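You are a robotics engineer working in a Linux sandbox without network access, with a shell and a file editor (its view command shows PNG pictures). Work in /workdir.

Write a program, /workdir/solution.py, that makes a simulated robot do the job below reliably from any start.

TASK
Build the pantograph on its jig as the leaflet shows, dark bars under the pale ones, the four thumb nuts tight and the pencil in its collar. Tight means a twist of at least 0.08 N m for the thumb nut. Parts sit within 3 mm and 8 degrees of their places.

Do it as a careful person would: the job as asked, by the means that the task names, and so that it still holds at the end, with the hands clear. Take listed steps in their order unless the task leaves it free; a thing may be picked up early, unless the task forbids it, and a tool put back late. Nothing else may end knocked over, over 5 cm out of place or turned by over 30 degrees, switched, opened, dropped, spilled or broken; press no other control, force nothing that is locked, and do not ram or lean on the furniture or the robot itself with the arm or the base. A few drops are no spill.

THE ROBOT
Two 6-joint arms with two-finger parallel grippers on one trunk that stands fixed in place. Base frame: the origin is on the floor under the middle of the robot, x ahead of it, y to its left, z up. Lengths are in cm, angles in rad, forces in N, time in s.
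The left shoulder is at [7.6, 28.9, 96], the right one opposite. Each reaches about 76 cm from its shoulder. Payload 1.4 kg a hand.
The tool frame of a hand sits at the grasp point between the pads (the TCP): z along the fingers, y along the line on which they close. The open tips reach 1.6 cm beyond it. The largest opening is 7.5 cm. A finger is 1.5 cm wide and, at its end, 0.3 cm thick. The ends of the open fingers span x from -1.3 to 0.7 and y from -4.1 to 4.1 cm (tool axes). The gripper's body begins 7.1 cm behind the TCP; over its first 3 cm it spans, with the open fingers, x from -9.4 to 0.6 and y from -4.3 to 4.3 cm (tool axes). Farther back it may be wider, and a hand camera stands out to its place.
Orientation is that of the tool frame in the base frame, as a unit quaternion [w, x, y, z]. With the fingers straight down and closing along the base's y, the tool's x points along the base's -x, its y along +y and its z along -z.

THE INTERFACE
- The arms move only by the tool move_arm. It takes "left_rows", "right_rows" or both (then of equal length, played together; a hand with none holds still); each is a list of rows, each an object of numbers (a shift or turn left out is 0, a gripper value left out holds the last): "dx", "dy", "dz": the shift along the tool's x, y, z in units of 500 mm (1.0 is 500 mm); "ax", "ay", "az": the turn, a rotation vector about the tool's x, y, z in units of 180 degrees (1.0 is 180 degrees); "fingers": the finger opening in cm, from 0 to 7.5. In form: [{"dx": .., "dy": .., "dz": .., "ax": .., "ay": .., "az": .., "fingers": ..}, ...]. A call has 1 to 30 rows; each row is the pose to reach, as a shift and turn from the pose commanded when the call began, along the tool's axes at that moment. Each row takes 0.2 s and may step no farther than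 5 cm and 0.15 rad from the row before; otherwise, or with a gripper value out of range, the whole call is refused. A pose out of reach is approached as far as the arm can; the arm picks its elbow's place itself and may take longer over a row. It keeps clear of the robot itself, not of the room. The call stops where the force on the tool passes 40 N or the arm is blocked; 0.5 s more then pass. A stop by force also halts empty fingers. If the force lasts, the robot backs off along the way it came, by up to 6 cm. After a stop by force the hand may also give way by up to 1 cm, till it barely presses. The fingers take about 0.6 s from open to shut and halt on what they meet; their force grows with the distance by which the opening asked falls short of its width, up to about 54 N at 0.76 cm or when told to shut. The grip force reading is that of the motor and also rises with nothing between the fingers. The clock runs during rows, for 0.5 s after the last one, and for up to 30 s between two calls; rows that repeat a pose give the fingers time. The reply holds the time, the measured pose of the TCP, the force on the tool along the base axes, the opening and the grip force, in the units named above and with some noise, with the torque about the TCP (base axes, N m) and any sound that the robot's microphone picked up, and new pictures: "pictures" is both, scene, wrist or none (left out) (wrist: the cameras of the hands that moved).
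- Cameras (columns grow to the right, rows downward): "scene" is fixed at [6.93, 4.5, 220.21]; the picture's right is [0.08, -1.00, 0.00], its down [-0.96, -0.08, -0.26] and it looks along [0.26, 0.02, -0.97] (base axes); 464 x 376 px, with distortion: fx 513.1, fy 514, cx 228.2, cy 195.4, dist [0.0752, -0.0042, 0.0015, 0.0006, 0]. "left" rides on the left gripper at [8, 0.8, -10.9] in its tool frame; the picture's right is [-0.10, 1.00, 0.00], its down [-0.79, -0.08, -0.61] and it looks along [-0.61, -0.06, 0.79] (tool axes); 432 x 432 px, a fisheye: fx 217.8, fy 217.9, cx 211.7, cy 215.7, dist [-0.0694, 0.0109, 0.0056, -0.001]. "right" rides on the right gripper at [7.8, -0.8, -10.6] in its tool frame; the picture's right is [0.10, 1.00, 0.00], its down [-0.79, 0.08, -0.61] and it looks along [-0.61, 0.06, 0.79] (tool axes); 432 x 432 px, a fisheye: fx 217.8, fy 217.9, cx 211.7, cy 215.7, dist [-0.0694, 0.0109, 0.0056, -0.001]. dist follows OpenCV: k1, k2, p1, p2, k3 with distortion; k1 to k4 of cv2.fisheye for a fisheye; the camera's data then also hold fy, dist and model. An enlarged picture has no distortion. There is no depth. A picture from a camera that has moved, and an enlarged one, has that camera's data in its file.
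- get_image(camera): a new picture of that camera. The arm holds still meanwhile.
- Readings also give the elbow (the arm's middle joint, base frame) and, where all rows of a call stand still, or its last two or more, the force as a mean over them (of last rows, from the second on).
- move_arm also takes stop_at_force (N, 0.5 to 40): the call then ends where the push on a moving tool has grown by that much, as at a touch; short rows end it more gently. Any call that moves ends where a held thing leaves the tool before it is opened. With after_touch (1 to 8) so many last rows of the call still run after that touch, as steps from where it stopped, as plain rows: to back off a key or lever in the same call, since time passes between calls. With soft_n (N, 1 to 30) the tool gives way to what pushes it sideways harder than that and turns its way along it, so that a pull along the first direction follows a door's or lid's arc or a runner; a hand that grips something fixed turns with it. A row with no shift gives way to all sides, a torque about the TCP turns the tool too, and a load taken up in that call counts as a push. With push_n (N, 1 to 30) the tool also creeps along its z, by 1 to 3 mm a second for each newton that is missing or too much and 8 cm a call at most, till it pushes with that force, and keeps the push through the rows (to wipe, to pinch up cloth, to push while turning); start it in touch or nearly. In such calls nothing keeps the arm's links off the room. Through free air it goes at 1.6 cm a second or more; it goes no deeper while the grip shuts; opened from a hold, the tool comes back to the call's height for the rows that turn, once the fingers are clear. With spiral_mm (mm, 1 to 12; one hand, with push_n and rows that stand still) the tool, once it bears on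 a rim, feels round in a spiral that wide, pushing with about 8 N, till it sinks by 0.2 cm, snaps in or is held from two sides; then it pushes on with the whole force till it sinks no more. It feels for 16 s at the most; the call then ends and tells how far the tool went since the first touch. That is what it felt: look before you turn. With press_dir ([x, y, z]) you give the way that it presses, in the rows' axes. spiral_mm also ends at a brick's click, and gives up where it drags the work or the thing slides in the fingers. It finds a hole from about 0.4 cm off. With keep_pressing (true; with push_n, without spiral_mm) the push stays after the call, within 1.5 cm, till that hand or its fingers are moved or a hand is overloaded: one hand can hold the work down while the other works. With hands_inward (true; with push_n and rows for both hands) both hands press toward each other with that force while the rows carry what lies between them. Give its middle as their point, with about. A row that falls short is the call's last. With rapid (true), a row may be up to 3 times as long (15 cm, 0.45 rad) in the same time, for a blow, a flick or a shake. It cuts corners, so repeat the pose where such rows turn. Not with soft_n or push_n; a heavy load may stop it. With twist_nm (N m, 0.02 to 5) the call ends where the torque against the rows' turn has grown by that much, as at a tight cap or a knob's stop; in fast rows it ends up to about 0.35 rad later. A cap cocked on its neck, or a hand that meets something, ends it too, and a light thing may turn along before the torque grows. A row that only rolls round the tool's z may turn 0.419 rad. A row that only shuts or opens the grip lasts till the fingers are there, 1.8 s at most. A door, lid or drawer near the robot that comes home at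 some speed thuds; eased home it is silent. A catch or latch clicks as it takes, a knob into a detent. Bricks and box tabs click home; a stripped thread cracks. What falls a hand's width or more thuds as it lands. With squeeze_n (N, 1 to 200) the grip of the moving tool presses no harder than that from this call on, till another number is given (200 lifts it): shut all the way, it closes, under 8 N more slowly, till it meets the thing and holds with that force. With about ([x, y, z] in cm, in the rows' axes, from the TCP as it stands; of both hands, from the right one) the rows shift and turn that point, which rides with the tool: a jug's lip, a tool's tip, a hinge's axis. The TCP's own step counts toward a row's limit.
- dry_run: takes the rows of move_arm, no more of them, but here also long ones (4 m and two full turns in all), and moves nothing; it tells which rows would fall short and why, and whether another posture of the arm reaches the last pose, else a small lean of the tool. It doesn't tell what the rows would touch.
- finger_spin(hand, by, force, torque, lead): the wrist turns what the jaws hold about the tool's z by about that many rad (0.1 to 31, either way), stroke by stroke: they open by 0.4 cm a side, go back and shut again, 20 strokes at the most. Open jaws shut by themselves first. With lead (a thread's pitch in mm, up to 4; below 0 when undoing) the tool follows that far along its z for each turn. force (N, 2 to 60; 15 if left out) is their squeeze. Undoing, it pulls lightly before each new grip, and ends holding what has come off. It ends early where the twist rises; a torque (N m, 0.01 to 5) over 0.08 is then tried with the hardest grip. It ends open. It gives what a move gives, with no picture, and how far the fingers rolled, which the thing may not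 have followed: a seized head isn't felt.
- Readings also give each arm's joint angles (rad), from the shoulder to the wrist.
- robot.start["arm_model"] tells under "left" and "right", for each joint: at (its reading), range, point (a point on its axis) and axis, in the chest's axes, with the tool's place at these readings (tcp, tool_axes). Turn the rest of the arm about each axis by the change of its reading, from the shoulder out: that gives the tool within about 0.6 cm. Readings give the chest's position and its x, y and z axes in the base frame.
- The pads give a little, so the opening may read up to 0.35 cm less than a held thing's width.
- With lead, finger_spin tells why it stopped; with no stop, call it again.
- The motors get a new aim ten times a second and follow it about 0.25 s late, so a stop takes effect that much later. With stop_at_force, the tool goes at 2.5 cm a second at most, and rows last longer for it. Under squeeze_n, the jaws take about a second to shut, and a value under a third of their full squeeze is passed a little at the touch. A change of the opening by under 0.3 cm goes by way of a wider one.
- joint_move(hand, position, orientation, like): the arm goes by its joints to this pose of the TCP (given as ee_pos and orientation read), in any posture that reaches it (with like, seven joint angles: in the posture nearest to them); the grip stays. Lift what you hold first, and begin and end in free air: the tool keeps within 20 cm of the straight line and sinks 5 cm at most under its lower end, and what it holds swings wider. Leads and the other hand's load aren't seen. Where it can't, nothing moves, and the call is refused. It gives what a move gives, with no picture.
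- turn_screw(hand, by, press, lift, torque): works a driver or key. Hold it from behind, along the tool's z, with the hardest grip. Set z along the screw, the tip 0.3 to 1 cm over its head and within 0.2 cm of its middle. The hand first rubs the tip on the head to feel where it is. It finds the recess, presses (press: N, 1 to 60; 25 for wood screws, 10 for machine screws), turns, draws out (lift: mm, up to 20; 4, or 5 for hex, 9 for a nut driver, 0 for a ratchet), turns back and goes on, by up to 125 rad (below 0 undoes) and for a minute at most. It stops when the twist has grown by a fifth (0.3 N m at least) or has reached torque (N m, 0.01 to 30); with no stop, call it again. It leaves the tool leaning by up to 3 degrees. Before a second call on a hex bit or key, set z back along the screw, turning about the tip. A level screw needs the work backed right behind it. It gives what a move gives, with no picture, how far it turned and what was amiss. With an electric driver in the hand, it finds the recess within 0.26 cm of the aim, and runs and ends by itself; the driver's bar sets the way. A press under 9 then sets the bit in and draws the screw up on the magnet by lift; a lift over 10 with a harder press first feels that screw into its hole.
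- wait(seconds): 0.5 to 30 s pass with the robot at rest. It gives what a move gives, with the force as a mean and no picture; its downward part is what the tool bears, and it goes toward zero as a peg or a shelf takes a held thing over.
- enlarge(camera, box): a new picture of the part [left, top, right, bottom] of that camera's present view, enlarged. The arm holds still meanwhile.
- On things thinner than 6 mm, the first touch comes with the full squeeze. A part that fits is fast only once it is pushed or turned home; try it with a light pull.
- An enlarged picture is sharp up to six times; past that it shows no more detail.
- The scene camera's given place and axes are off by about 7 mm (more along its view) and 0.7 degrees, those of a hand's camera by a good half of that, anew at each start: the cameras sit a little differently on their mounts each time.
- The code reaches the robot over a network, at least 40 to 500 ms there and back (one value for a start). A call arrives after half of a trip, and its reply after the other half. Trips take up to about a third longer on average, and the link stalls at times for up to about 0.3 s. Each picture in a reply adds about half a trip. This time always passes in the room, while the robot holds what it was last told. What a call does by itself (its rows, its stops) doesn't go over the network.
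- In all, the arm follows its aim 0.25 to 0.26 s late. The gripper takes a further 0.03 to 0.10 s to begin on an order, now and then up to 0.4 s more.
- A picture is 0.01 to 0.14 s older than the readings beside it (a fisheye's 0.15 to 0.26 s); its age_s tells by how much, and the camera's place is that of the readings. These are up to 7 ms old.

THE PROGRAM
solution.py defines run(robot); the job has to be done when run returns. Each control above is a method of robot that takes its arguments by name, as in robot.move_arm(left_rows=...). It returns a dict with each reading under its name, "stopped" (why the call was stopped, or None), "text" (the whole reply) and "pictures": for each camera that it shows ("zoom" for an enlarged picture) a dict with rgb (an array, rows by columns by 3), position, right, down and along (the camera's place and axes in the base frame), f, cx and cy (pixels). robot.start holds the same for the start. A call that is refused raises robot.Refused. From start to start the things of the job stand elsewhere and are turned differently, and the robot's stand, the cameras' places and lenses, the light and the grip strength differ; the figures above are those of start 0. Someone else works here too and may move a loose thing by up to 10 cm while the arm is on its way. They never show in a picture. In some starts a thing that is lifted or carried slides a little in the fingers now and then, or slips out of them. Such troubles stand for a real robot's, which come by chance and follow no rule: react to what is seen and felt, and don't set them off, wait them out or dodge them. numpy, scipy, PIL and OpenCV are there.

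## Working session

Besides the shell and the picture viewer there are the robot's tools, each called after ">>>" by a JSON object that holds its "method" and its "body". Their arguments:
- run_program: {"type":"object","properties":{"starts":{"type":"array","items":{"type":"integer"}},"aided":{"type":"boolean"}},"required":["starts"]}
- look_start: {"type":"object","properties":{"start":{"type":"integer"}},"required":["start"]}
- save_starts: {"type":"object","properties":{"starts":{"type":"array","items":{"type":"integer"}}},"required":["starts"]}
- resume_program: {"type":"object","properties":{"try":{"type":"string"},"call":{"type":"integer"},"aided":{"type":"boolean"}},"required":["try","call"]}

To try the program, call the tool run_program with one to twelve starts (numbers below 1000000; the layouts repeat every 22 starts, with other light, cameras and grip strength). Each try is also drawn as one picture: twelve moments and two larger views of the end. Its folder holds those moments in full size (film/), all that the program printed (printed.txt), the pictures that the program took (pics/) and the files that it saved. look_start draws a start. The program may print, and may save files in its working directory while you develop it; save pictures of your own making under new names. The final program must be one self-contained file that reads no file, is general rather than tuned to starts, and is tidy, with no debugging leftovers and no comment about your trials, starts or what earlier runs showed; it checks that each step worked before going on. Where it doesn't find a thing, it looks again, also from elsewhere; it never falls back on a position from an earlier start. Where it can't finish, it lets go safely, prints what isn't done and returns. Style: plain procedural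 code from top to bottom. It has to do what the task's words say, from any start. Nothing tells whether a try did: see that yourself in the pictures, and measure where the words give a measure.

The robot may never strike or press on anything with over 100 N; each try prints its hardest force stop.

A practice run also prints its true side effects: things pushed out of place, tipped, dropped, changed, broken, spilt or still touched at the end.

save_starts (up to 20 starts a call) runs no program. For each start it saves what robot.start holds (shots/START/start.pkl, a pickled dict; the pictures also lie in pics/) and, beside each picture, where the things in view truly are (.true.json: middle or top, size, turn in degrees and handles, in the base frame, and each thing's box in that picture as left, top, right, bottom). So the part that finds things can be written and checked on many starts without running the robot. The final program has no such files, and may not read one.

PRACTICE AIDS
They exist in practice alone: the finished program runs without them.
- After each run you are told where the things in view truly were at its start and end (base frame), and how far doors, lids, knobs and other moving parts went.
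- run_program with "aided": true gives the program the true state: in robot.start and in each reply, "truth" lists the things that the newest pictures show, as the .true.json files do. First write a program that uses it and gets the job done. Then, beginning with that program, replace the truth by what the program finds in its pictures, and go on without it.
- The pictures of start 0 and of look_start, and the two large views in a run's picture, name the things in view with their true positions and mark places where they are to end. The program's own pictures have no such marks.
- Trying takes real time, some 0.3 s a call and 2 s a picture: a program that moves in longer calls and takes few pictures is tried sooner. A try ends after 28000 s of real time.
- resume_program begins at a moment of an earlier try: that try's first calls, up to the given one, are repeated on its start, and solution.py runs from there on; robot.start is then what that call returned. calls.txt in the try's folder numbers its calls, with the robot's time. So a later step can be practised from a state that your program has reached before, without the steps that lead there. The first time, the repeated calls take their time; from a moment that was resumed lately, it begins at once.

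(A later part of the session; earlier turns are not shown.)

```bash
cd /workdir; wc -l src/*.py dev_tail.py mk.sh; cat mk.sh; cat src/00_head.py src/10_geometry.py
```

```text
   43 src/00_head.py
  152 src/10_geometry.py
  165 src/20_shapes.py
  133 src/30_fit.py
  204 src/40_belief.py
  156 src/45_move.py
  110 src/50_look.py
  190 src/55_find.py
  199 src/60_plan.py
  310 src/70_work.py
   88 src/90_run.py
   72 dev_tail.py
    3 mk.sh
 1825 total
#!/bin/bash
# mk.sh [extra files]: dev build
cd /workdir; cat src/*.py "$@" dev_tail.py > solution.py; python3 -c "import solution"
"""Builds the pantograph on its jig."""
import functools
import itertools
import time

import cv2
import numpy as np
from numpy.linalg import inv, norm
from scipy.linalg import block_diag
from scipy.spatial import ConvexHull
from scipy.spatial.transform import Rotation

TABLE = 74.0                      # height of the table top
PITCH = 11.2                      # from hole to hole in a bar
BOARD, SOCKET_FLOOR = 2.0, 1.2    # heights on the jig, above the table
BLOCK, STUD = 2.4, 4.55           # heights on a post
BAR = 0.6                         # thickness of a bar
NUT = 1.4                         # height of a nut
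NUT_LOOSE, NUT_TIGHT = 5.4, 4.8   # its underside above the table, before and after it is screwed down
THREAD = 0.1                      # its way in one turn
PENCIL = 8.5                      # length of the pencil
POINTS = {name: np.array([7.8 * i, 8.037 * j + 0.5]) for name, (i, j) in dict(
    anchor=(-2, -1), left=(-1, 0), apex=(0, 1), right=(1, 0), ring=(2, -1), base=(0, -1)).items()}
SOCKETS = ("apex", "left", "right", "base")
BARS = {"long dark bar": ("anchor", "left", "apex"), "short dark bar": ("base", "right"),
        "short pale bar": ("left", "base"), "long pale bar": ("apex", "right", "ring")}
STEPS = ([("post", (point,)) for point in SOCKETS] + list(BARS.items())
         + [("nut", (point,)) for point in SOCKETS] + [("pencil", ("ring",))])
WIDTHS = {"post": 1.6, "nut": 2.2, "pencil": 0.75, **dict.fromkeys(BARS, 2.0)}

# Colours, as logarithms of their ratios to the table's.
WOOD, DARK_WOOD = np.log([1.06, 0.93, 0.73]), np.log([0.60, 0.44, 0.40])
BLACK, STEEL = np.log([0.25, 0.24, 0.25]), np.log([0.72, 0.70, 0.68])
BRASS, RED = np.log([0.80, 0.62, 0.24]), np.log([0.90, 0.32, 0.25])


class Mishap(Exception):
    """A step didn't work as it should."""


def expect(condition, trouble):
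    if not condition:
        raise Mishap(trouble)


# ---------------------------------------------------------------- geometry

def pose(turn=None, place=(0, 0, 0)):
    T = np.eye(4)
    if turn is not None:
        T[:3, :3] = turn
    T[:3, 3] = place
    return T


def rotation(vector):
    return cv2.Rodrigues(np.array(vector, float))[0]


def rotation_vector(turn):
    return Rotation.from_matrix(turn).as_rotvec()


def upright(place, yaw=0.0):
    return pose(rotation([0, 0, yaw]), place)


def shift(x, y, z):
    return pose(None, (x, y, z))


def twist(v):
    """The pose of a shift v[:3] and a turn v[3:]."""
    return pose(rotation(v[3:6]), v[:3])


def untwist(T):
    return np.r_[T[:3, 3], rotation_vector(T[:3, :3])]


def difference(to, of):
    """Shift and turn, along the base axes, that lead from one pose to another."""
    return np.r_[to[:3, 3] - of[:3, 3], rotation_vector(to[:3, :3] @ of[:3, :3].T)]


def displaced(T, v):
    return pose(rotation(v[3:]) @ T[:3, :3], T[:3, 3] + v[:3])


def apply(T, points):
    return np.asarray(points, float) @ T[:3, :3].T + T[:3, 3]


def adjoint(T):
    """Takes a small twist in the frame T to the frame that T is given in."""
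    A = np.zeros((6, 6))
    A[:3, :3] = A[3:, 3:] = T[:3, :3]
    A[:3, 3:] = np.cross(T[:3, 3], T[:3, :3].T).T
    return A


def unit(v):
    v = np.asarray(v, float)
    return v / (norm(v, axis=-1, keepdims=True) + 1e-12)


def yaw_of(T):
    return np.arctan2(T[1, 0], T[0, 0])


def lean(T):
    """The angle between a tool's fingers and straight down."""
    return np.arccos(np.clip(-T[2, 2], -1, 1))


def wrapped(angle, period=2 * np.pi):
    return (angle + period / 2) % period - period / 2


def spread(x, y, z, about_x, about_y, about_z):
    """A pose covariance from deviations in cm and degrees."""
    return np.diag(np.r_[x, y, z, np.radians([about_x, about_y, about_z])] ** 2)


def along_axes(T, doubt):
    """A pose covariance along the axes of the pose T."""
    turn = block_diag(T[:3, :3], T[:3, :3])
    return turn.T @ doubt @ turn


# ---------------------------------------------------------------- cameras

def given_camera(pic):
    axes = np.array([pic["right"], pic["down"], pic["along"]], float).T
    return pose(Rotation.from_matrix(axes).as_matrix(), pic["position"])


def lens_scale(k, s):
    return 1 + s * (k[0] + s * (k[1] + s * (k[2] + s * k[3])))


def radial_lens(k, a, b):
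    s = np.minimum(a * a + b * b, 4)
    scale = lens_scale([k[0], k[1], k[4], 0], s)
    return (a * scale + 2 * k[2] * a * b + k[3] * (s + 2 * a * a),
            b * scale + k[2] * (s + 2 * b * b) + 2 * k[3] * a * b)


def lens_middle(pic):
    """cx and cy count from the picture's corner, and a fisheye's picture lies a trifle off its enlargements."""
    return np.array([pic["cx"], pic["cy"]]) - ([0.7, 0.6] if pic.get("model") == "fisheye" else 0.5)


def project(pic, points):
    """Pixels of points given in the camera's frame."""
    x, y, z = np.moveaxis(np.asarray(points, float), -1, 0)
    if pic.get("model") == "fisheye":
        r = np.hypot(x, y) + 1e-12
        angle = np.minimum(np.arctan2(r, z), 1.7)
        scale = angle * lens_scale(pic["dist"], angle * angle) / r
        a, b = x * scale, y * scale
    else:
        a, b = x / np.maximum(z, 1e-2), y / np.maximum(z, 1e-2)
        if "dist" in pic:
            a, b = radial_lens(pic["dist"], a, b)
    return np.stack([pic["f"] * a, pic.get("fy", pic["f"]) * b], -1) + lens_middle(pic)


def rays(pic, pixels):
    """Unit directions, in the camera's frame, of pixels."""
    a, b = np.moveaxis((pixels - lens_middle(pic)) / [pic["f"], pic.get("fy", pic["f"])], -1, 0)
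    if pic.get("model") == "fisheye":
        angle = r = np.hypot(a, b) + 1e-12
        for _ in range(8):
            angle = r / lens_scale(pic["dist"], angle * angle)
        return np.stack([a / r * np.sin(angle), b / r * np.sin(angle), np.cos(angle)], -1)
    x, y = a, b
    for _ in range(6 if "dist" in pic else 0):
        u, v = radial_lens(pic["dist"], x, y)
        x, y = x + a - u, y + b - v
    return unit(np.stack([x, y, np.ones_like(x)], -1))


def in_picture(pic, pixels, margin=3):
    rows, columns = pic["rgb"].shape[:2]
    u, v = pixels[..., 0], pixels[..., 1]
    inside = (u > margin) & (v > margin) & (u < columns - 1 - margin) & (v < rows - 1 - margin)
    if pic.get("model") == "fisheye":
        inside &= np.hypot(u - pic["cx"], v - pic["cy"]) < 1.02 * pic["f"] - margin
    return inside


def sample(image, pixels):
    pixels = np.asarray(pixels, np.float32)
    return cv2.remap(image, pixels[..., 0], pixels[..., 1], cv2.INTER_CUBIC, borderMode=cv2.BORDER_REPLICATE)
```

```bash
cd /workdir; cat src/20_shapes.py src/30_fit.py
```

```text
# ---------------------------------------------------------------- shapes
# A shape is a list of convex solids and a table of points along its edges. A row of the table holds
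# the point, the edge's direction, the normals and colours of the faces left and right of it, the
# length that the point stands for, the width of a printed line (else 0) and how true the edge is.

CREASE = -1.0    # the width of an edge whose sides differ by the light alone, in no known way


def shaded(colour, normal):
    return colour + (normal[2] - 1) * np.array([0.30, 0.34, 0.40])


def edge_points(a, b, normals, colours, step, width=0.0, slack=0.015):
    a, b = np.array(a, float), np.array(b, float)
    count = max(1, int(round(norm(b - a) / step)))
    points = a + (b - a) * (np.arange(count)[:, None] + 0.5) / count
    rest = np.r_[unit(b - a), normals[0], normals[1], colours[0], colours[1], norm(b - a) / count, width, slack]
    return np.c_[points, np.tile(rest, (count, 1))]


def solid(corners, colour, step=0.15, slack=0.015, matt=True, where=None):
    """The convex hull of some corners; where(points) picks the edge points that are to be used."""
    corners = np.array(corners, float)
    hull = ConvexHull(corners)
    normals = hull.equations[:, :3]
    table = []
    for face, (triangle, neighbours) in enumerate(zip(hull.simplices, hull.neighbors)):
        for k, other in enumerate(neighbours):
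            if other > face and normals[face] @ normals[other] < 0.9999:
                a, b = corners[triangle[k - 2]], corners[triangle[k - 1]]
                if (b - a) @ np.cross(normals[face], normals[other]) < 0:
                    a, b = b, a
                pair = normals[[face, other]]
                table.append(edge_points(a, b, pair, [shaded(colour, n) if matt else colour for n in pair],
                                         step, slack=slack))
    table = np.vstack(table)
    middle = corners.mean(0)
    body = dict(planes=np.unique(hull.equations.round(5), axis=0), colour=colour, middle=middle,
                radius=norm(corners - middle, axis=1).max(), corners=corners)
    return [body], table if where is None else table[where(table[:, :3])]


def mark(line, inner, outer, step=0.15, width=0.0, normal=(0, 0, 1), slack=0.01):
    """A line on a surface, with one colour to its left (or, with a width, on it) and one beside."""
    return [], np.vstack([edge_points(a, b, (normal, normal), (inner, outer), step, width, slack)
                          for a, b in zip(line[:-1], line[1:])])


def shape(*pieces):
    return dict(solids=[s for solids, _ in pieces for s in solids], edges=np.vstack([e for _, e in pieces]))


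def circle(radius, z, middle=(0, 0), count=24):
    angles = np.linspace(0, 2 * np.pi, count + 1)
    radius /= np.cos(np.pi / count)
    return np.c_[middle[0] + radius * np.cos(angles), middle[1] + radius * np.sin(angles), np.full(count + 1, z)]


def turned(profile, middle=(0, 0), count=24):
    return np.vstack([circle(radius, z, middle, count)[:-1] for radius, z in profile])


def box(xs, ys, zs):
    return list(itertools.product(xs, ys, zs))


def jig_shape():
    anchor, ring = POINTS["anchor"], POINTS["ring"]
    pieces = [solid(box((-18.48, 18.48), (-11.47, 11.47), (0.15, BOARD - 0.02)), WOOD, 0.5, 0.05,
                    where=lambda p: p[:, 2] > 1.9),
              solid(turned([(1.6, BOARD), (1.6, 2.35), (0.9, 2.58)], anchor), STEEL, 0.4, 0.05, False),
              solid(turned([(0.9, 2.5), (0.9, 3.6)], anchor), STEEL, 0.4, 0.05, False),
              solid(turned([(0.28, 3.6), (0.28, 4.72), (0.18, 4.9)], anchor, 16), STEEL, 0.2, 0.03, False),
              solid(turned([(1.2, BOARD), (1.2, 4.18)], ring), WOOD, 0.3, 0.03),
              mark(circle(0.63, 4.18, ring), WOOD - 0.8, WOOD, slack=0.02)]
    pieces[0][0][0]["hollows"] = 0.6
    for names in BARS.values():
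        a, b = POINTS[names[0]], POINTS[names[-1]]
        end = apply(upright((0, 0, 0), np.arctan2(*(a - b)[::-1]) - np.pi / 2), circle(1.393, 0))[:13]
        outline = np.r_[[*a, BOARD] + end, [*b, BOARD] - end, [*a, BOARD] + end[:1]]
        pieces.append(mark(outline, WOOD - 0.6, WOOD, 0.4, 0.035))
    for name in SOCKETS:
        for k in range(4):
            T = upright([*POINTS[name], BOARD], k * np.pi / 2)
            chamfer = T[:3, :3] @ unit([-1, 0, 0.75])
            pieces.append(mark(apply(T, [[0.85, -0.7, -0.2], [0.85, 0.7, -0.2]]), WOOD - 0.45, WOOD, 0.2,
                               normal=chamfer, slack=0.04))
            pieces.append(mark(apply(T, [[1, -0.8, 0], [1, 0.8, 0]]), WOOD - 0.45, WOOD, 0.2,
                               normal=-chamfer, slack=0.015))
    return shape(*pieces)


def post_shape(sheen=0.0):
    """From as low as a hand's camera sees what the hand holds, the block's top has a sheen."""
    return shape(solid(box((-0.785, 0.785), (-0.785, 0.785), (0.015, BLOCK - 0.015)), BLACK + sheen, matt=sheen > 0),
                 solid(turned([(0.3, BLOCK), (0.3, 3.5), (0.275, 4.38), (0.18, STUD)], count=16), STEEL,
                       0.1, 0.02, False))


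def nut_shape():
    return shape(solid(turned([(1.0, 0.5), (1.09, 0.6), (1.09, 1.29), (1.0, NUT)], count=36), BRASS, 0.2, 0.035, False),
                 solid(turned([(0.7, 0), (0.7, 0.5)]), BRASS, 0.2, 0.03, False),
                 mark(circle(1.0, NUT, count=36), BRASS - 0.2, BRASS, width=CREASE),
                 mark(circle(0.33, NUT), BRASS - 0.2, BRASS, width=CREASE, slack=0.005),
                 *[mark(circle(radius, 0), BRASS - 0.4, BRASS, width=CREASE, normal=(0, 0, -1)) for radius in (0.33, 0.7)])


def bar_shape(name):
    holes = (np.arange(len(BARS[name])) - (len(BARS[name]) - 1) / 2) * PITCH
    colour, ink = (DARK_WOOD, WOOD) if "dark" in name else (WOOD, WOOD - 0.45)
    ends = [turned([(0.99, 0.01), (0.99, BAR - 0.01)], (x, 0)) for x in (holes[0] - 0.25, holes[-1] + 0.25)]
    pieces = [solid(np.vstack(ends), colour, 0.3, 0.025)]
    for x, point in zip(holes, BARS[name]):
        if point == "ring":
            pieces += [solid(turned([(0.8, BAR), (0.8, 1.97)], (x, 0)), BRASS, matt=False),
                       mark(circle(0.41, 2.0, (x, 0), 16), BRASS - 0.4, BRASS, width=CREASE)]
        else:
            pieces += [mark(circle(0.6, BAR, (x, 0)), BRASS - 0.4, BRASS, width=CREASE),
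                       mark(circle(0.35, BAR, (x, 0), 16), BRASS - 0.4, BRASS, width=CREASE, slack=0.02)]
    for k in range(6 * (len(holes) - 1)):
        if k % 6:
            x = holes[0] + k * PITCH / 6
            pieces.append(mark([[x, -0.45, BAR], [x, 0.45, BAR]], ink, colour, width=0.07))
    return shape(*pieces)


@functools.cache
def hand_shape(opening):
    """The fingers and the gripper's body, in the tool frame."""
    pieces = [solid(box((-9, 0.6), (-4.8, 4.8), (-9, -6.3)), BLACK, where=lambda p: p[:, 2] > 0),
              solid(box((-7.5, -1), (-3, 3), (-19, -9)), BLACK, where=lambda p: p[:, 2] > 0)]
    # Sections of a finger: z, front, back, inner face, outer face at the front and at the back.
    cuts = [(1.6, 0.5, -0.74, 0.01, 0.24, 0.24), (1.52, 0.6, -0.8, 0.015, 0.275, 0.24),
            (-1.22, 0.6, -3.28, 0.135, 0.77, 0.5), (-4.0, 0.6, -5.8, 0.258, 1.94, 0.7),
            (-6.3, 0.6, -9.4, 0.26, 2.6, 1.0)]
    for side in (-1, 1):
        for part in (cuts[:3], cuts[2:4], cuts[3:]):
            corners = [(x, side * (y + opening / 2), z) for z, front, back, inner, thick, thin in part
                       for x, y in ((front, inner), (front, thick), (back, inner), (back, thin))]
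            pieces.append(solid(corners, BLACK, 0.1, matt=False,
                                where=lambda p: (p[:, 2] > -3.9) & (p[:, 0] > -4)))
    return shape(*pieces)


def pencil_shape(foot):
    return shape(solid(turned([(0.375, foot + 1.2), (0.375, foot + PENCIL)], count=16), RED, matt=False),
                 solid(turned([(0.03, foot), (0.37, foot + 1.2)], count=16), WOOD, slack=0.05))


def block_shape(*contents):
    return shape(solid(turned([(2.19, 0), (2.19, 3.98)], count=36), WOOD, 0.3, 0.03),
                 *[(form["solids"], form["edges"]) for form in contents])


SHAPES = {"jig": jig_shape(), "post": post_shape(), "held post": post_shape(0.3), "nut": nut_shape(),
          "pencil": pencil_shape(0), "block": block_shape(), "pencil in block": block_shape(pencil_shape(0.5)),
          **{name: bar_shape(name) for name in BARS}}

# The poses in which a part rests on a level surface: upright, on its side (along x) and upside down.
RESTS = {"post": [pose(), twist([-1.3, 0, 0.785, 0, np.pi / 2, 0])],
         "nut": [pose(), twist([-0.95, 0, 1.1, 0, np.pi / 2, 0]), twist([0, 0, NUT, 0, np.pi, 0])],
         "pencil": [twist([-5.5, 0, 0.375, 0, np.pi / 2, 0])],
         **{kind: [pose()] for kind in ("jig", "pencil in block", *BARS)}}


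# ---------------------------------------------------------------- fitting shapes to pictures

HUES = np.array([[1 / 3, 1 / 3, 1 / 3], [1.3, 0, -1.3], [-1, 2, -1]]).T    # lightness, warmth, greenness


def cast(points, bodies):
    """For points in the camera's frame: whether a body hides them, and the colour behind them."""
    distance, direction = norm(points, axis=1), unit(points)
    hidden, behind = np.zeros(len(points), bool), np.zeros((len(points), 3))
    nearest = np.full(len(points), np.inf)
    for index, (form, T) in enumerate(bodies):
        eye, along = -T[:3, 3] @ T[:3, :3], direction @ T[:3, :3]
        for body in form["solids"]:
            to_middle = body["middle"] - eye
            near = np.flatnonzero(to_middle @ to_middle - (along @ to_middle) ** 2 < body["radius"] ** 2)
            if not len(near):
                continue
            slope = along[near] @ body["planes"][:, :3].T + 1e-12
            reach = -(body["planes"] @ np.r_[eye, 1]) / slope
            enter = np.where(slope < 0, reach, 0).max(1)
            leave = np.where(slope > 0, reach, np.inf).min(1)
            hidden[near] |= np.minimum(leave, distance[near]) - enter > 0.08 + body.get("hollows", 0) * (index == 0)
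            first = (leave - enter > 0.05) & (leave > distance[near] + 0.05) & (enter < nearest[near])
            nearest[near[first]], behind[near[first]] = enter[first], body["colour"]
    return hidden, behind


def visible_edges(pics, frame, group, others):
    """Points (in the frame), directions, contrasts, sizes and the ground's side of the edges that should show."""
    rows = []
    for form, T in group:
        edges = form["edges"]
        view = inv(frame @ T)[:3, 3] - edges[:, :3]
        facing = np.c_[(view * edges[:, 6:9]).sum(1), (view * edges[:, 9:12]).sum(1)] > 0
        points = apply(T, edges[:, :3])
        keep = facing.any(1) & ~(facing.all(1) & (edges[:, 12] == edges[:, 15]))
        keep &= np.any([in_picture(pic, project(pic, apply(frame, points))) for pic in pics], 0)
        rows.append(np.c_[points, edges[:, 3:6] @ T[:3, :3].T, edges[:, 12:], facing][keep])
    rows = np.vstack(rows)
    hidden, behind = cast(apply(frame, rows[:, :3]), [(form, frame @ T) for form, T in group] + others)
    left = np.where(rows[:, 15:16] > 0, rows[:, 6:9], behind)
    right = np.where(rows[:, 16:17] > 0, rows[:, 9:12], behind)
    contrast = (right - left) @ HUES
    ground = rows[:, 15] - rows[:, 16]
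    return np.c_[rows[:, :6], contrast, rows[:, 12:15], ground][~hidden & (norm(contrast, axis=1) > 0.15)]


def smooth_colours(pic):
    if "smooth" not in pic:
        pic["smooth"] = cv2.GaussianBlur(pic["rgb"].astype(np.float32), (0, 0), 0.6)
    return pic["smooth"]


def edge_matches(pic, frame, edges, root):
    """Looks across each edge for the three best steps in colour. root spans the doubt about the frame."""
    edges = edges[in_picture(pic, project(pic, apply(frame, edges[:, :3])))]
    if not len(edges):
        return np.zeros((0, 14))
    points, contrast, (length, width, slack, ground) = edges[:, :3], edges[:, 6:9], edges[:, 9:].T
    pixels = project(pic, apply(frame, points))
    run = (project(pic, apply(frame, points + 1e-3 * edges[:, 3:6])) - pixels) / 1e-3
    along = unit(run)
    across = along[:, ::-1] * [-1, 1]
    lever = np.stack([((project(pic, apply(frame, points + 1e-3 * axis)) - pixels) * across).sum(1) / 1e-3
                      for axis in np.eye(3)], 1)
    jacobian = np.c_[lever, np.cross(points, lever)]
    scale = norm(lever, axis=1)
    reach = np.clip(2.5 * np.percentile(norm(jacobian @ root, axis=1), 80), 3, 70)
    step = np.maximum(0.5 if reach < 25 else 1.0, width * scale / 4)
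    count = int(reach / step.min()) + 5
    offsets = np.arange(-count, count + 1) * step[:, None]
    line = pixels[:, None] + offsets[..., None] * across[:, None]
    span = np.clip(length * norm(run, axis=1) / 3, 0.5, 2)[:, None, None] * along[:, None]
    profile = np.mean([sample(smooth_colours(pic), line + k * span) for k in (-1, 0, 1)], 0)
    hues, light = np.log(np.maximum(profile, 0) + 10) @ HUES, profile.sum(2)
    is_line = (width > 0)[:, None]
    change = np.where(is_line[..., None], (hues[:, 8:] + hues[:, :-8]) / 2 - hues[:, 4:-4], hues[:, 8:] - hues[:, :-8])
    sharp = np.where(is_line, (light[:, 7:-1] + light[:, 1:-7] - 2 * light[:, 4:-4]) * np.sign(contrast[:, :1]),
                     norm(profile[:, 6:-2] - profile[:, 2:-6], axis=2))
    shadow = np.clip((contrast[:, :1] - change[..., 0]) * ground[:, None], 0, 0.6) * ground[:, None]
    wanted = contrast[:, None] - shadow[..., None] * [1, -0.3, 0]
    agree = np.where((width == CREASE)[:, None], norm(change, axis=2), np.maximum((change * unit(wanted)).sum(2), 0))
    lopsided = np.where(is_line, 0.5 * norm(hues[:, 8:] - hues[:, :-8], axis=2), 0)
    expected = np.maximum(norm(wanted, axis=2), np.minimum(norm(contrast, axis=1), 0.4)[:, None])
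    expected *= np.where(is_line, np.clip(width * scale / 2.5, 0.1, 1)[:, None], 1)
    score = np.minimum(agree / (0.6 * expected), 1) ** 2
    score *= np.minimum(1.15 * agree / (np.hypot(norm(change, axis=2), 2 * lopsided) + 1e-6), 1) ** 2
    before, at, after = sharp[:, :-2], sharp[:, 1:-1], sharp[:, 2:]
    score = score[:, 1:-1] * ((at >= before) & (at > after))
    exact = offsets[:, 5:-5] + step[:, None] * np.clip(0.5 * (after - before) / (2 * at - before - after + 1e-6), -1, 1)
    best = np.argsort(-score * np.exp(-0.5 * (exact / (reach + 1)) ** 2), axis=1)[:, :3]
    weight = np.minimum(length * norm(run, axis=1), 5) / 5 * np.minimum(norm(contrast, axis=1) / 0.4, 1)
    weight *= np.where(width > 0, np.minimum(width * scale / 0.35, 1), 1)
    return np.c_[jacobian, np.take_along_axis(exact, best, 1), np.take_along_axis(score, best, 1), weight,
                 np.hypot(0.35, slack * scale)]


def settle(matches, root, start, tries, search):
    """The most likely change (in units of root) from the expected pose, its doubt and the share of edges met."""
    J = matches[:, :6] @ root
    offsets, scores = matches[:, 6:9] + (J @ start)[:, None], matches[:, 9:12]
    weight, noise = matches[:, 12], matches[:, 13]
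    x = start + search * np.random.default_rng(0).normal(size=(tries, 6)) * (np.arange(tries) > 0)[:, None]
    for width in np.r_[0.5 * search * 0.7 ** np.arange(12 if search else 0), 0, 0, 0]:
        sigma = np.hypot(noise, width * norm(J, axis=1))
        likely = scores * np.exp(-0.5 * ((offsets - (x @ J.T)[..., None]) / (1.6 * sigma[:, None])) ** 2)
        share = likely / (likely.sum(2, keepdims=True) + 0.15) * (0.3 * weight / sigma ** 2)[:, None]
        information = np.eye(6) + (J.T * share.sum(2)[:, None]) @ J
        x = np.linalg.solve(information, ((share * offsets).sum(2) @ J)[..., None])[..., 0]
    met = likely.max(2) @ weight
    k = np.argmax(met - 0.5 * (x * x).sum(1))
    return x[k], inv(information[k]), met[k] / weight.sum()


def fit(pics, frame, group, others, doubt):
    """Fits the pose, in the camera's frame, of a rigid group of shapes to pictures from one place.

    group holds shapes with their poses in the frame, others those of further bodies in the camera's;
    doubt is the covariance of the frame along its own axes. Gives pose, doubt and share of edges met.
    """
    root = np.linalg.cholesky(doubt + 1e-12 * np.eye(6))
    x, left, met = np.zeros(6), np.eye(6), 0.0
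    for search, tries in ((1.0, 24), (0.25, 2), (0.0, 1), (0.0, 1)):
        now = frame @ twist(root @ x)
        edges = visible_edges(pics, now, group, others)
        window = root * search if search else 1.5 * root @ np.linalg.cholesky(left)
        matches = np.vstack([edge_matches(pic, now, edges, window) for pic in pics])
        if matches[:, 12].sum() < 2:
            return frame, doubt, 0.0
        x, left, met = settle(matches, root, x, tries, search)
    return frame @ twist(root @ x), root @ left @ root.T, met
```

```bash
cd /workdir; cat src/40_belief.py src/45_move.py
```

```text
# ---------------------------------------------------------------- the arms' kinematics

HANDS = ("left", "right")
SHOULDER, UPPER_ARM, FOREARM, WRIST, TOOL = 2.0, 26.4, (-6.0, 24.5), 7.4, (4.4, 0, 16.63)
LINKS = np.array([(0, 0, 0), (SHOULDER, 0, 0), (0, 0, UPPER_ARM), (FOREARM[0], 0, FOREARM[1]), (0, 0, WRIST), (0, 0, 0)])
AXES = np.eye(3)[[2, 1, 1, 1, 0, 2]]
STRAIGHT = np.array([0, 0, 0, 0, np.pi / 2, 0])
LIMITS = np.array([(-2.5, -1.45, 0.55, -1.45, 0.15, -1.97), (2.5, 2.0, 2.85, 1.45, 3.0, 1.97)])


def chain(q):
    """The tool's pose in the arm's base, the twist of each joint and the weight's torque on it."""
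    T, twists, places = pose(), [], []
    for link, axis, angle in zip(LINKS, AXES, q - STRAIGHT):
        T = T @ pose(rotation(axis * angle), link)
        twists.append(T[:3, :3] @ axis)
        places.append(T[:3, 3])
    axes, places, T = np.array(twists), np.array(places), T @ shift(*TOOL)
    radii = np.r_[places[:5], apply(T, [[-4.4, 0, -11]])] @ [np.cos(q[0]), np.sin(q[0]), 0]
    weights = np.array([0, 0, 0.10, 0.045, 0.08, 0.08])
    torques = [(radii[k:] - radii[k]) @ weights[k:] for k in (1, 2, 3)]
    return T, np.c_[np.cross(places, axes), axes].T, np.r_[0, torques, 0, 0]


def unchain(T):
    """The joint angles for a pose of the tool in the arm's base; out of reach the elbow is straight."""
    wrist = apply(T, -np.array(TOOL))
    waist = np.arctan2(wrist[1], wrist[0])
    R = rotation([0, 0, -waist]) @ T[:3, :3]
    pitch = np.arctan2(R[0, 2], R[2, 2]) % (2 * np.pi)
    out, up = np.hypot(*wrist[:2]) - WRIST * np.sin(pitch) - SHOULDER, wrist[2] - WRIST * np.cos(pitch)
    forearm = np.hypot(*FOREARM)
    bend = np.arccos(np.clip((out ** 2 + up ** 2 - UPPER_ARM ** 2 - forearm ** 2) / (2 * UPPER_ARM * forearm), -1, 1))
    shoulder = np.arctan2(out, up) - np.arctan2(forearm * np.sin(bend), UPPER_ARM + forearm * np.cos(bend))
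    elbow = bend - np.arctan2(*FOREARM)
    return STRAIGHT + [waist, shoulder, elbow, pitch - shoulder - elbow, -np.arcsin(R[1, 2]), np.arctan2(R[1, 0], R[1, 1])]


def leeway(q):
    """How far the joints are from their limits; below zero a pose is out of reach."""
    return min((q - LIMITS[0]).min(), (LIMITS[1] - q).min())


# ---------------------------------------------------------------- what is believed about the cell
# Things form a tree: each has a pose in the frame of what carries it. One Kalman filter holds the
# doubt about all these poses and about the errors in the arms' joints.

things, arms, cell = {}, {}, {}


def new_unknowns(doubt):
    known = len(cell["doubt"])
    cell["doubt"] = block_diag(cell["doubt"], doubt)
    return slice(known, known + len(doubt))


def put(name, kind, carrier, T, doubt):
    """Sets a thing's pose anew, forgetting what was known of it."""
    if name not in cell["unknowns"]:
        cell["unknowns"][name] = new_unknowns(doubt)
    at = cell["unknowns"][name]
    cell["doubt"][at] = cell["doubt"][:, at] = 0
    cell["doubt"][at, at] = doubt
    things[name] = dict(kind=kind, carrier=carrier, pose=T, at=at)


def loosen(name, doubt):
    """Allows for a thing having moved a little."""
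    at = things[name]["at"]
    cell["doubt"][at, at] += doubt


def forget(name):
    """Drops a part from the belief, noting where to begin the search for it."""
    cell["last seen"] = where(name)[:2, 3]
    cell["mounted"] = {step: part for step, part in cell["mounted"].items() if part != name}
    cell["tight"].discard(name)
    del things[name]


def error_terms(q, side):
    """How offset, slack, play and sag add up to the error of each joint."""
    return np.hstack([np.eye(6), np.eye(6), np.diag(side), np.diag(chain(q)[2])])


def locate(name):
    """A thing's pose in the base frame, and its twist for a change of each unknown."""
    if name is None:
        return pose(), np.zeros((6, len(cell["doubt"])))
    T, G = locate(things[name]["carrier"])
    if name in arms:
        arm = arms[name]
        terms = error_terms(arm["joints"], arm["side"])
        tool, twists, _ = chain(arm["joints"] + terms @ arm["errors"])
        G[:, arm["at"]] = adjoint(T) @ twists @ terms
        T = T @ tool
    T = T @ things[name]["pose"]
    G[:, things[name]["at"]] = adjoint(T)
    return T, G


def where(name, of=None):
    return inv(locate(of)[0]) @ locate(name)[0]


def relation(name, of):
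    """A thing's pose in another's frame, and its twist, along its own axes, for each unknown."""
    (T, G), (U, V) = locate(name), locate(of)
    return inv(U) @ T, adjoint(inv(T)) @ (G - V)


def hand_over(name, carrier, doubt, T=None):
    """Lets something else carry a thing from now on; T is its new pose in the base frame, if it has moved."""
    relative, H = relation(name, carrier)
    at, change = things[name]["at"], np.eye(len(cell["doubt"]))
    change[at] = H
    cell["doubt"] = change @ cell["doubt"] @ change.T
    cell["doubt"][at, at] += doubt
    things[name].update(carrier=carrier, pose=relative if T is None else inv(where(carrier)) @ T)


def learn(H, before, change, after):
    """Takes in that a relation, with the doubt before, has been found changed, with the doubt after."""
    gain = cell["doubt"] @ H.T @ inv(before)
    step = gain @ change
    doubt = cell["doubt"] - gain @ (before - after) @ gain.T
    cell["doubt"] = (doubt + doubt.T) / 2
    for thing in things.values():
        thing["pose"] = thing["pose"] @ twist(step[thing["at"]])
    for arm in arms.values():
        arm["errors"] = arm["errors"] + step[arm["at"]]


def tell(name, of, T, doubt):
    """Takes in that a thing has about the pose T in another's frame."""
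    frame, H = relation(name, of)
    before = H @ cell["doubt"] @ H.T + 1e-9 * np.eye(6)
    after = inv(inv(before) + inv(doubt))
    learn(H, before, after @ inv(doubt) @ untwist(inv(frame) @ T), after)


def tool_at(hand, q, side):
    """Where the tool truly is at these readings of the joints."""
    return where(hand + " base") @ chain(q + error_terms(q, side) @ arms[hand]["errors"])[0] @ things[hand]["pose"]


def joints_for(hand, T, side=np.zeros(6)):
    """What the joints will read when the tool truly has this pose."""
    q = unchain(inv(things[hand + " base"]["pose"]) @ T @ inv(things[hand]["pose"]))
    return q - error_terms(q, side) @ arms[hand]["errors"]


def read_pose(reply, hand):
    w, x, y, z = reply[hand + "_orientation"]
    return pose(Rotation.from_quat([x, y, z, w]).as_matrix(), reply[hand + "_ee_pos"])


def read_joints(reply, hand, base):
    """The joints' readings, refined by the finer reading of the tool's pose."""
    mirror = [-1, 1, 1, 1, -1, -1] if hand == "left" else 1
    q = STRAIGHT + (np.delete(reply[hand + "_joint angles"], 2) - STRAIGHT) * mirror
    T, twists, _ = chain(q)
    weights = np.array([0.08, 0.08, 0.08, 0.8, 0.8, 0.8])
    J = weights[:, None] * (adjoint(shift(*-T[:3, 3])) @ twists)
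    return q + np.linalg.solve(J.T @ J + np.eye(6), J.T @ (weights * difference(inv(base) @ read_pose(reply, hand), T)))


def take_readings(reply):
    for hand, arm in arms.items():
        if hand + "_ee_pos" not in reply:
            continue
        q = read_joints(reply, hand, arm["base"])
        way = np.maximum(abs(q - arm["joints"]) - 0.001, 0)
        arm.update(joints=q, opening=reply[hand + "_grip_width"], readings=reply,
                   side=np.tanh((arm["aim"] + SAG - q) / (0.12 * FRICTION)) if way.any() or arm["driven"] else arm["side"],
                   driven=False)
        kept, slack = np.exp(-way / 0.15), np.arange(6, 12) + arm["at"].start
        arm["errors"][6:12] *= kept
        cell["doubt"][slack] *= kept[:, None]
        cell["doubt"][:, slack] *= kept
        cell["doubt"][slack, slack] += (1 - kept ** 2) * np.radians(0.15) ** 2


def begin(robot):
    """Sets up the belief from the first readings."""
    for store in (things, arms, cell):
        store.clear()
    cell.update(robot=robot, doubt=np.zeros((0, 0)), unknowns={}, pictures={}, mounted={}, tight=set(), used={},
                table=np.zeros((2, *CELLS)))
    start = robot.start
    for hand in HANDS:
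        base = shift(*start["arm_model"][hand]["point"][0][:2], round(start["chest position"][2], 1))
        q = read_joints(start, hand, base)
        deviations = np.radians(np.repeat([2.0, 0.15, 0.05, 0.15], 6))
        arms[hand] = dict(base=base, joints=q, aim=q, side=np.zeros(6), driven=False, adrift=True, holds=None,
                          friction=np.ones((2, 6)), at=new_unknowns(np.diag(deviations ** 2)),
                          errors=np.r_[np.zeros(12), -PLAY, np.zeros(6)])
        put(hand + " base", None, None, base, spread(0.4, 0.4, 0.4, 0.3, 0.3, 0.1))
        put(hand, "hand", hand + " base", pose(), spread(0.2, 0.2, 0.3, 0.3, 0.3, 0.1))
        put(hand + " camera", None, hand, inv(read_pose(start, hand)) @ given_camera(start["pictures"][hand]),
            spread(0.35, 0.35, 0.5, 0.35, 0.35, 0.35))
    take_readings(start)


# ---------------------------------------------------------------- moving

FRICTION = np.radians([0.36, 1.2, 0.9, 0.85, 0.78, 0.85])    # by this much each joint trails its aim,
STRETCHED = np.radians([-0.12, 0.55, -0.2, 0, 0, 0])         # by this much more with the arm stretched out,
SAG = np.radians([0, 0.25, 0.2, 0, 0, 0])                    # and by this much the weight pulls it on
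PLAY = np.radians([0.16, 0.1, 0.02, 0.17, 0.17, 0.2])        # how far a link trails its motor
JUMP = np.radians([0.12, 0.3, 0.3, 0.12, 0.1, 0.15])         # how inexact a small step of each joint is


def row_to(start, T, fingers):
    step = untwist(inv(start) @ T) / [50, 50, 50, np.pi, np.pi, np.pi]
    row = dict(zip(("dx", "dy", "dz", "ax", "ay", "az"), map(float, step)))
    return row if fingers is None else dict(row, fingers=float(np.clip(fingers, 0, 7.5)))


def send(hand, aims, **options):
    """Plays a list of (joint aims, finger opening or None), one row each unless a step is too long."""
    arm, rows = arms[hand], []
    last, longest = arm["aim"], 3 if options.get("rapid") else 1
    for q, fingers in aims:
        poses = [chain(last + (q - last) * k / 4)[0] for k in range(5)]
        steps = np.array([difference(b, a) for a, b in zip(poses, poses[1:])]) * 4 / longest
        count = 1 + int(max(norm(steps[:, :3], axis=1).max() / 4.5, norm(steps[:, 3:], axis=1).max() / 0.14))
        rows += [(aim, chain(aim)[0], fingers) for aim in np.linspace(last, q, count + 1)[1:]]
        last = q
    cell["pictures"].clear()
    while rows:
        start = chain(arm["aim"])[0]
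        count = len(list(itertools.takewhile(lambda row: norm(difference(row[1], start)[3:]) < 2.7, rows[:30])))
        part, rows = rows[:count], rows[count:]
        reply = cell["robot"].move_arm(**{hand + "_rows": [row_to(start, T, fingers) for _, T, fingers in part]}, **options)
        arm.update(aim=part[-1][0], driven=True)
        take_readings(reply)
        if reply["stopped"] or "out of reach" in reply["text"]:
            foreseen = "twist_nm" in options if reply["stopped"] else arm["adrift"]
            arm.update(aim=arm["joints"], adrift=True)
            expect(foreseen, reply["stopped"] or "a pose is out of reach")
            break
    return reply


def aim_anew(hand):
    """After a stop the robot's aim isn't known exactly; this sets it to where the arm is. For free air only."""
    arm = arms[hand]
    if arm["adrift"]:
        x, y, z, w = Rotation.from_matrix(chain(arm["joints"])[0][:3, :3]).as_quat().tolist()
        reply = cell["robot"].joint_move(hand=hand, position=arm["readings"][hand + "_ee_pos"], orientation=[w, x, y, z],
                                         like=arm["readings"][hand + "_joint angles"])
        arm.update(aim=arm["joints"], adrift=False)
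        take_readings(reply)


def follow(hand, path, fingers=None, touching=False, **options):
    """Leads the joints along a path of readings, aiming ahead of it by their friction.

    In free air, what they fall short at the end tells the friction for the next time.
    """
    arm, aims = arms[hand], []
    side = np.sign(arm["side"])
    for last, q in zip(path, path[1:]):
        moves = abs(q - last) > 3e-4
        turns = moves & (np.sign(q - last) != side)
        side = np.where(moves, np.sign(q - last), side)
        friction = side * np.where(side > 0, *arm["friction"]) * (FRICTION + STRETCHED * ramp(chain(q)[2][1], 7.5, 13))
        if not aims or (abs(q - last) * turns).max() > 0.01:
            aims.append((last - SAG + friction * np.where(moves, 0.85, 0.3), fingers))
        aims.append((q - SAG + friction * np.where(moves, 1, 0.3), fingers))
    reply = send(hand, aims + aims[-1:] * 2 + [(path[-1] - SAG + 0.3 * friction, fingers)], **options)
    if not touching and not arm["adrift"]:
        short = np.clip(side * moves * (path[-1] - arm["joints"]) / FRICTION, -0.7, 0.7)
        arm["friction"] = np.clip(arm["friction"] + 0.45 * short * [side > 0, side < 0], 0.35, 1.7)
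    return reply


def through(hand, poses):
    """The joints' readings as the tool passes through some poses, without the first."""
    plain = np.array([joints_for(hand, T) for T in poses])
    return [joints_for(hand, T, side) for T, side in zip(poses[1:], np.sign(np.diff(plain, axis=0)))]


def straight(hand, start, end, step):
    change = difference(end, start)
    count = 1 + int(max(norm(change[:3]) / step, norm(change[3:]) / 0.1))
    return through(hand, [displaced(start, change * k / count) for k in range(count + 1)])


def glide(hand, *poses, step=1.5, **options):
    """Moves the tool through some poses on straight lines."""
    path = [arms[hand]["joints"]]
    for start, end in zip((where(hand),) + poses, poses):
        path += straight(hand, start, end, step)
    return follow(hand, path, **options)


def shut(hand, force):
    send(hand, [(arms[hand]["aim"], 0)] * 2, squeeze_n=force)


def release(hand, opening):
    """Takes the strain out of the arm, then opens the fingers."""
    q = arms[hand]["joints"] - SAG
    send(hand, [(q, None), (q, opening)])


def raised(T, height):
    return shift(0, 0, height) @ T


def miss(hand, goal, point):
    """The shift of a point (tool frame) and the turn that would bring the tool to a pose; and each joint's share."""
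    T = where(hand)
    twists = adjoint(shift(*-apply(T, point)) @ where(hand + " base")) @ chain(arms[hand]["joints"])[1]
    return difference(goal @ shift(*point), T @ shift(*point)), twists


def home_in(hand, goal, point, tolerance, above=0.0, tries=8):
    """Nudges the fewest joints till the tool has a pose. Tells how many tolerances it is still off.

    With above, it stays that much higher, at the place from which the shoulder alone lowers it to the pose.
    """
    arm = arms[hand]
    tolerance = np.r_[tolerance[:3], np.radians(tolerance[3:])]
    for attempt in range(tries + 1):
        error, J = miss(hand, goal, point)
        weigh = np.eye(6)
        if above:
            weigh[[0, 1, 3, 4], 2] = -J[[0, 1, 3, 4], 1] / J[2, 1]
        error, J = (weigh @ error + [0, 0, above, 0, 0, 0]) / tolerance, weigh @ J / tolerance[:, None]
        best, change = error @ error - 0.3, None
        for chosen in itertools.product((0, 1), repeat=6):
            step = np.linalg.lstsq(J * chosen, error, rcond=1e-9)[0] * chosen
            cost = norm(error - J @ step) ** 2 + norm(J * chosen * JUMP) ** 2 * 0.4
            if cost < best:
                best, change = cost, step
        if abs(error).max() < 1 or change is None or attempt == tries:
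            break
        change += (change != 0) * (arm["side"] - np.sign(change)) * arm["errors"][12:18]
        follow(hand, [arm["joints"], arm["joints"] + change])
    return abs(error).max()


def lower_by_shoulder(hand, depth):
    """Lowers the tool while friction keeps all other joints just where they are."""
    _, J = miss(hand, where(hand), (0, 0, 1))
    q = arms[hand]["joints"]
    follow(hand, list(np.linspace(q, q - np.eye(6)[1] * depth / J[2, 1], 4)), touching=True)


def rock(hand):
    """Rocks the wrist while the shoulder presses lightly, so that a part slides off the edge it has met."""
    middle = arms[hand]["aim"] + FRICTION * [0, 0.95, 0, 0, 0, 0]
    swing = (FRICTION + np.radians(1.3)) * [0, 0, 0, 1, 1, 1]
    rates = 2 * np.pi / np.array([1, 1, 1, 6, 4, 9])
    send(hand, [(middle + swing * np.sin(rates * k) * min(1, k / 5, (18 - k) / 6), None) for k in range(19)])
```

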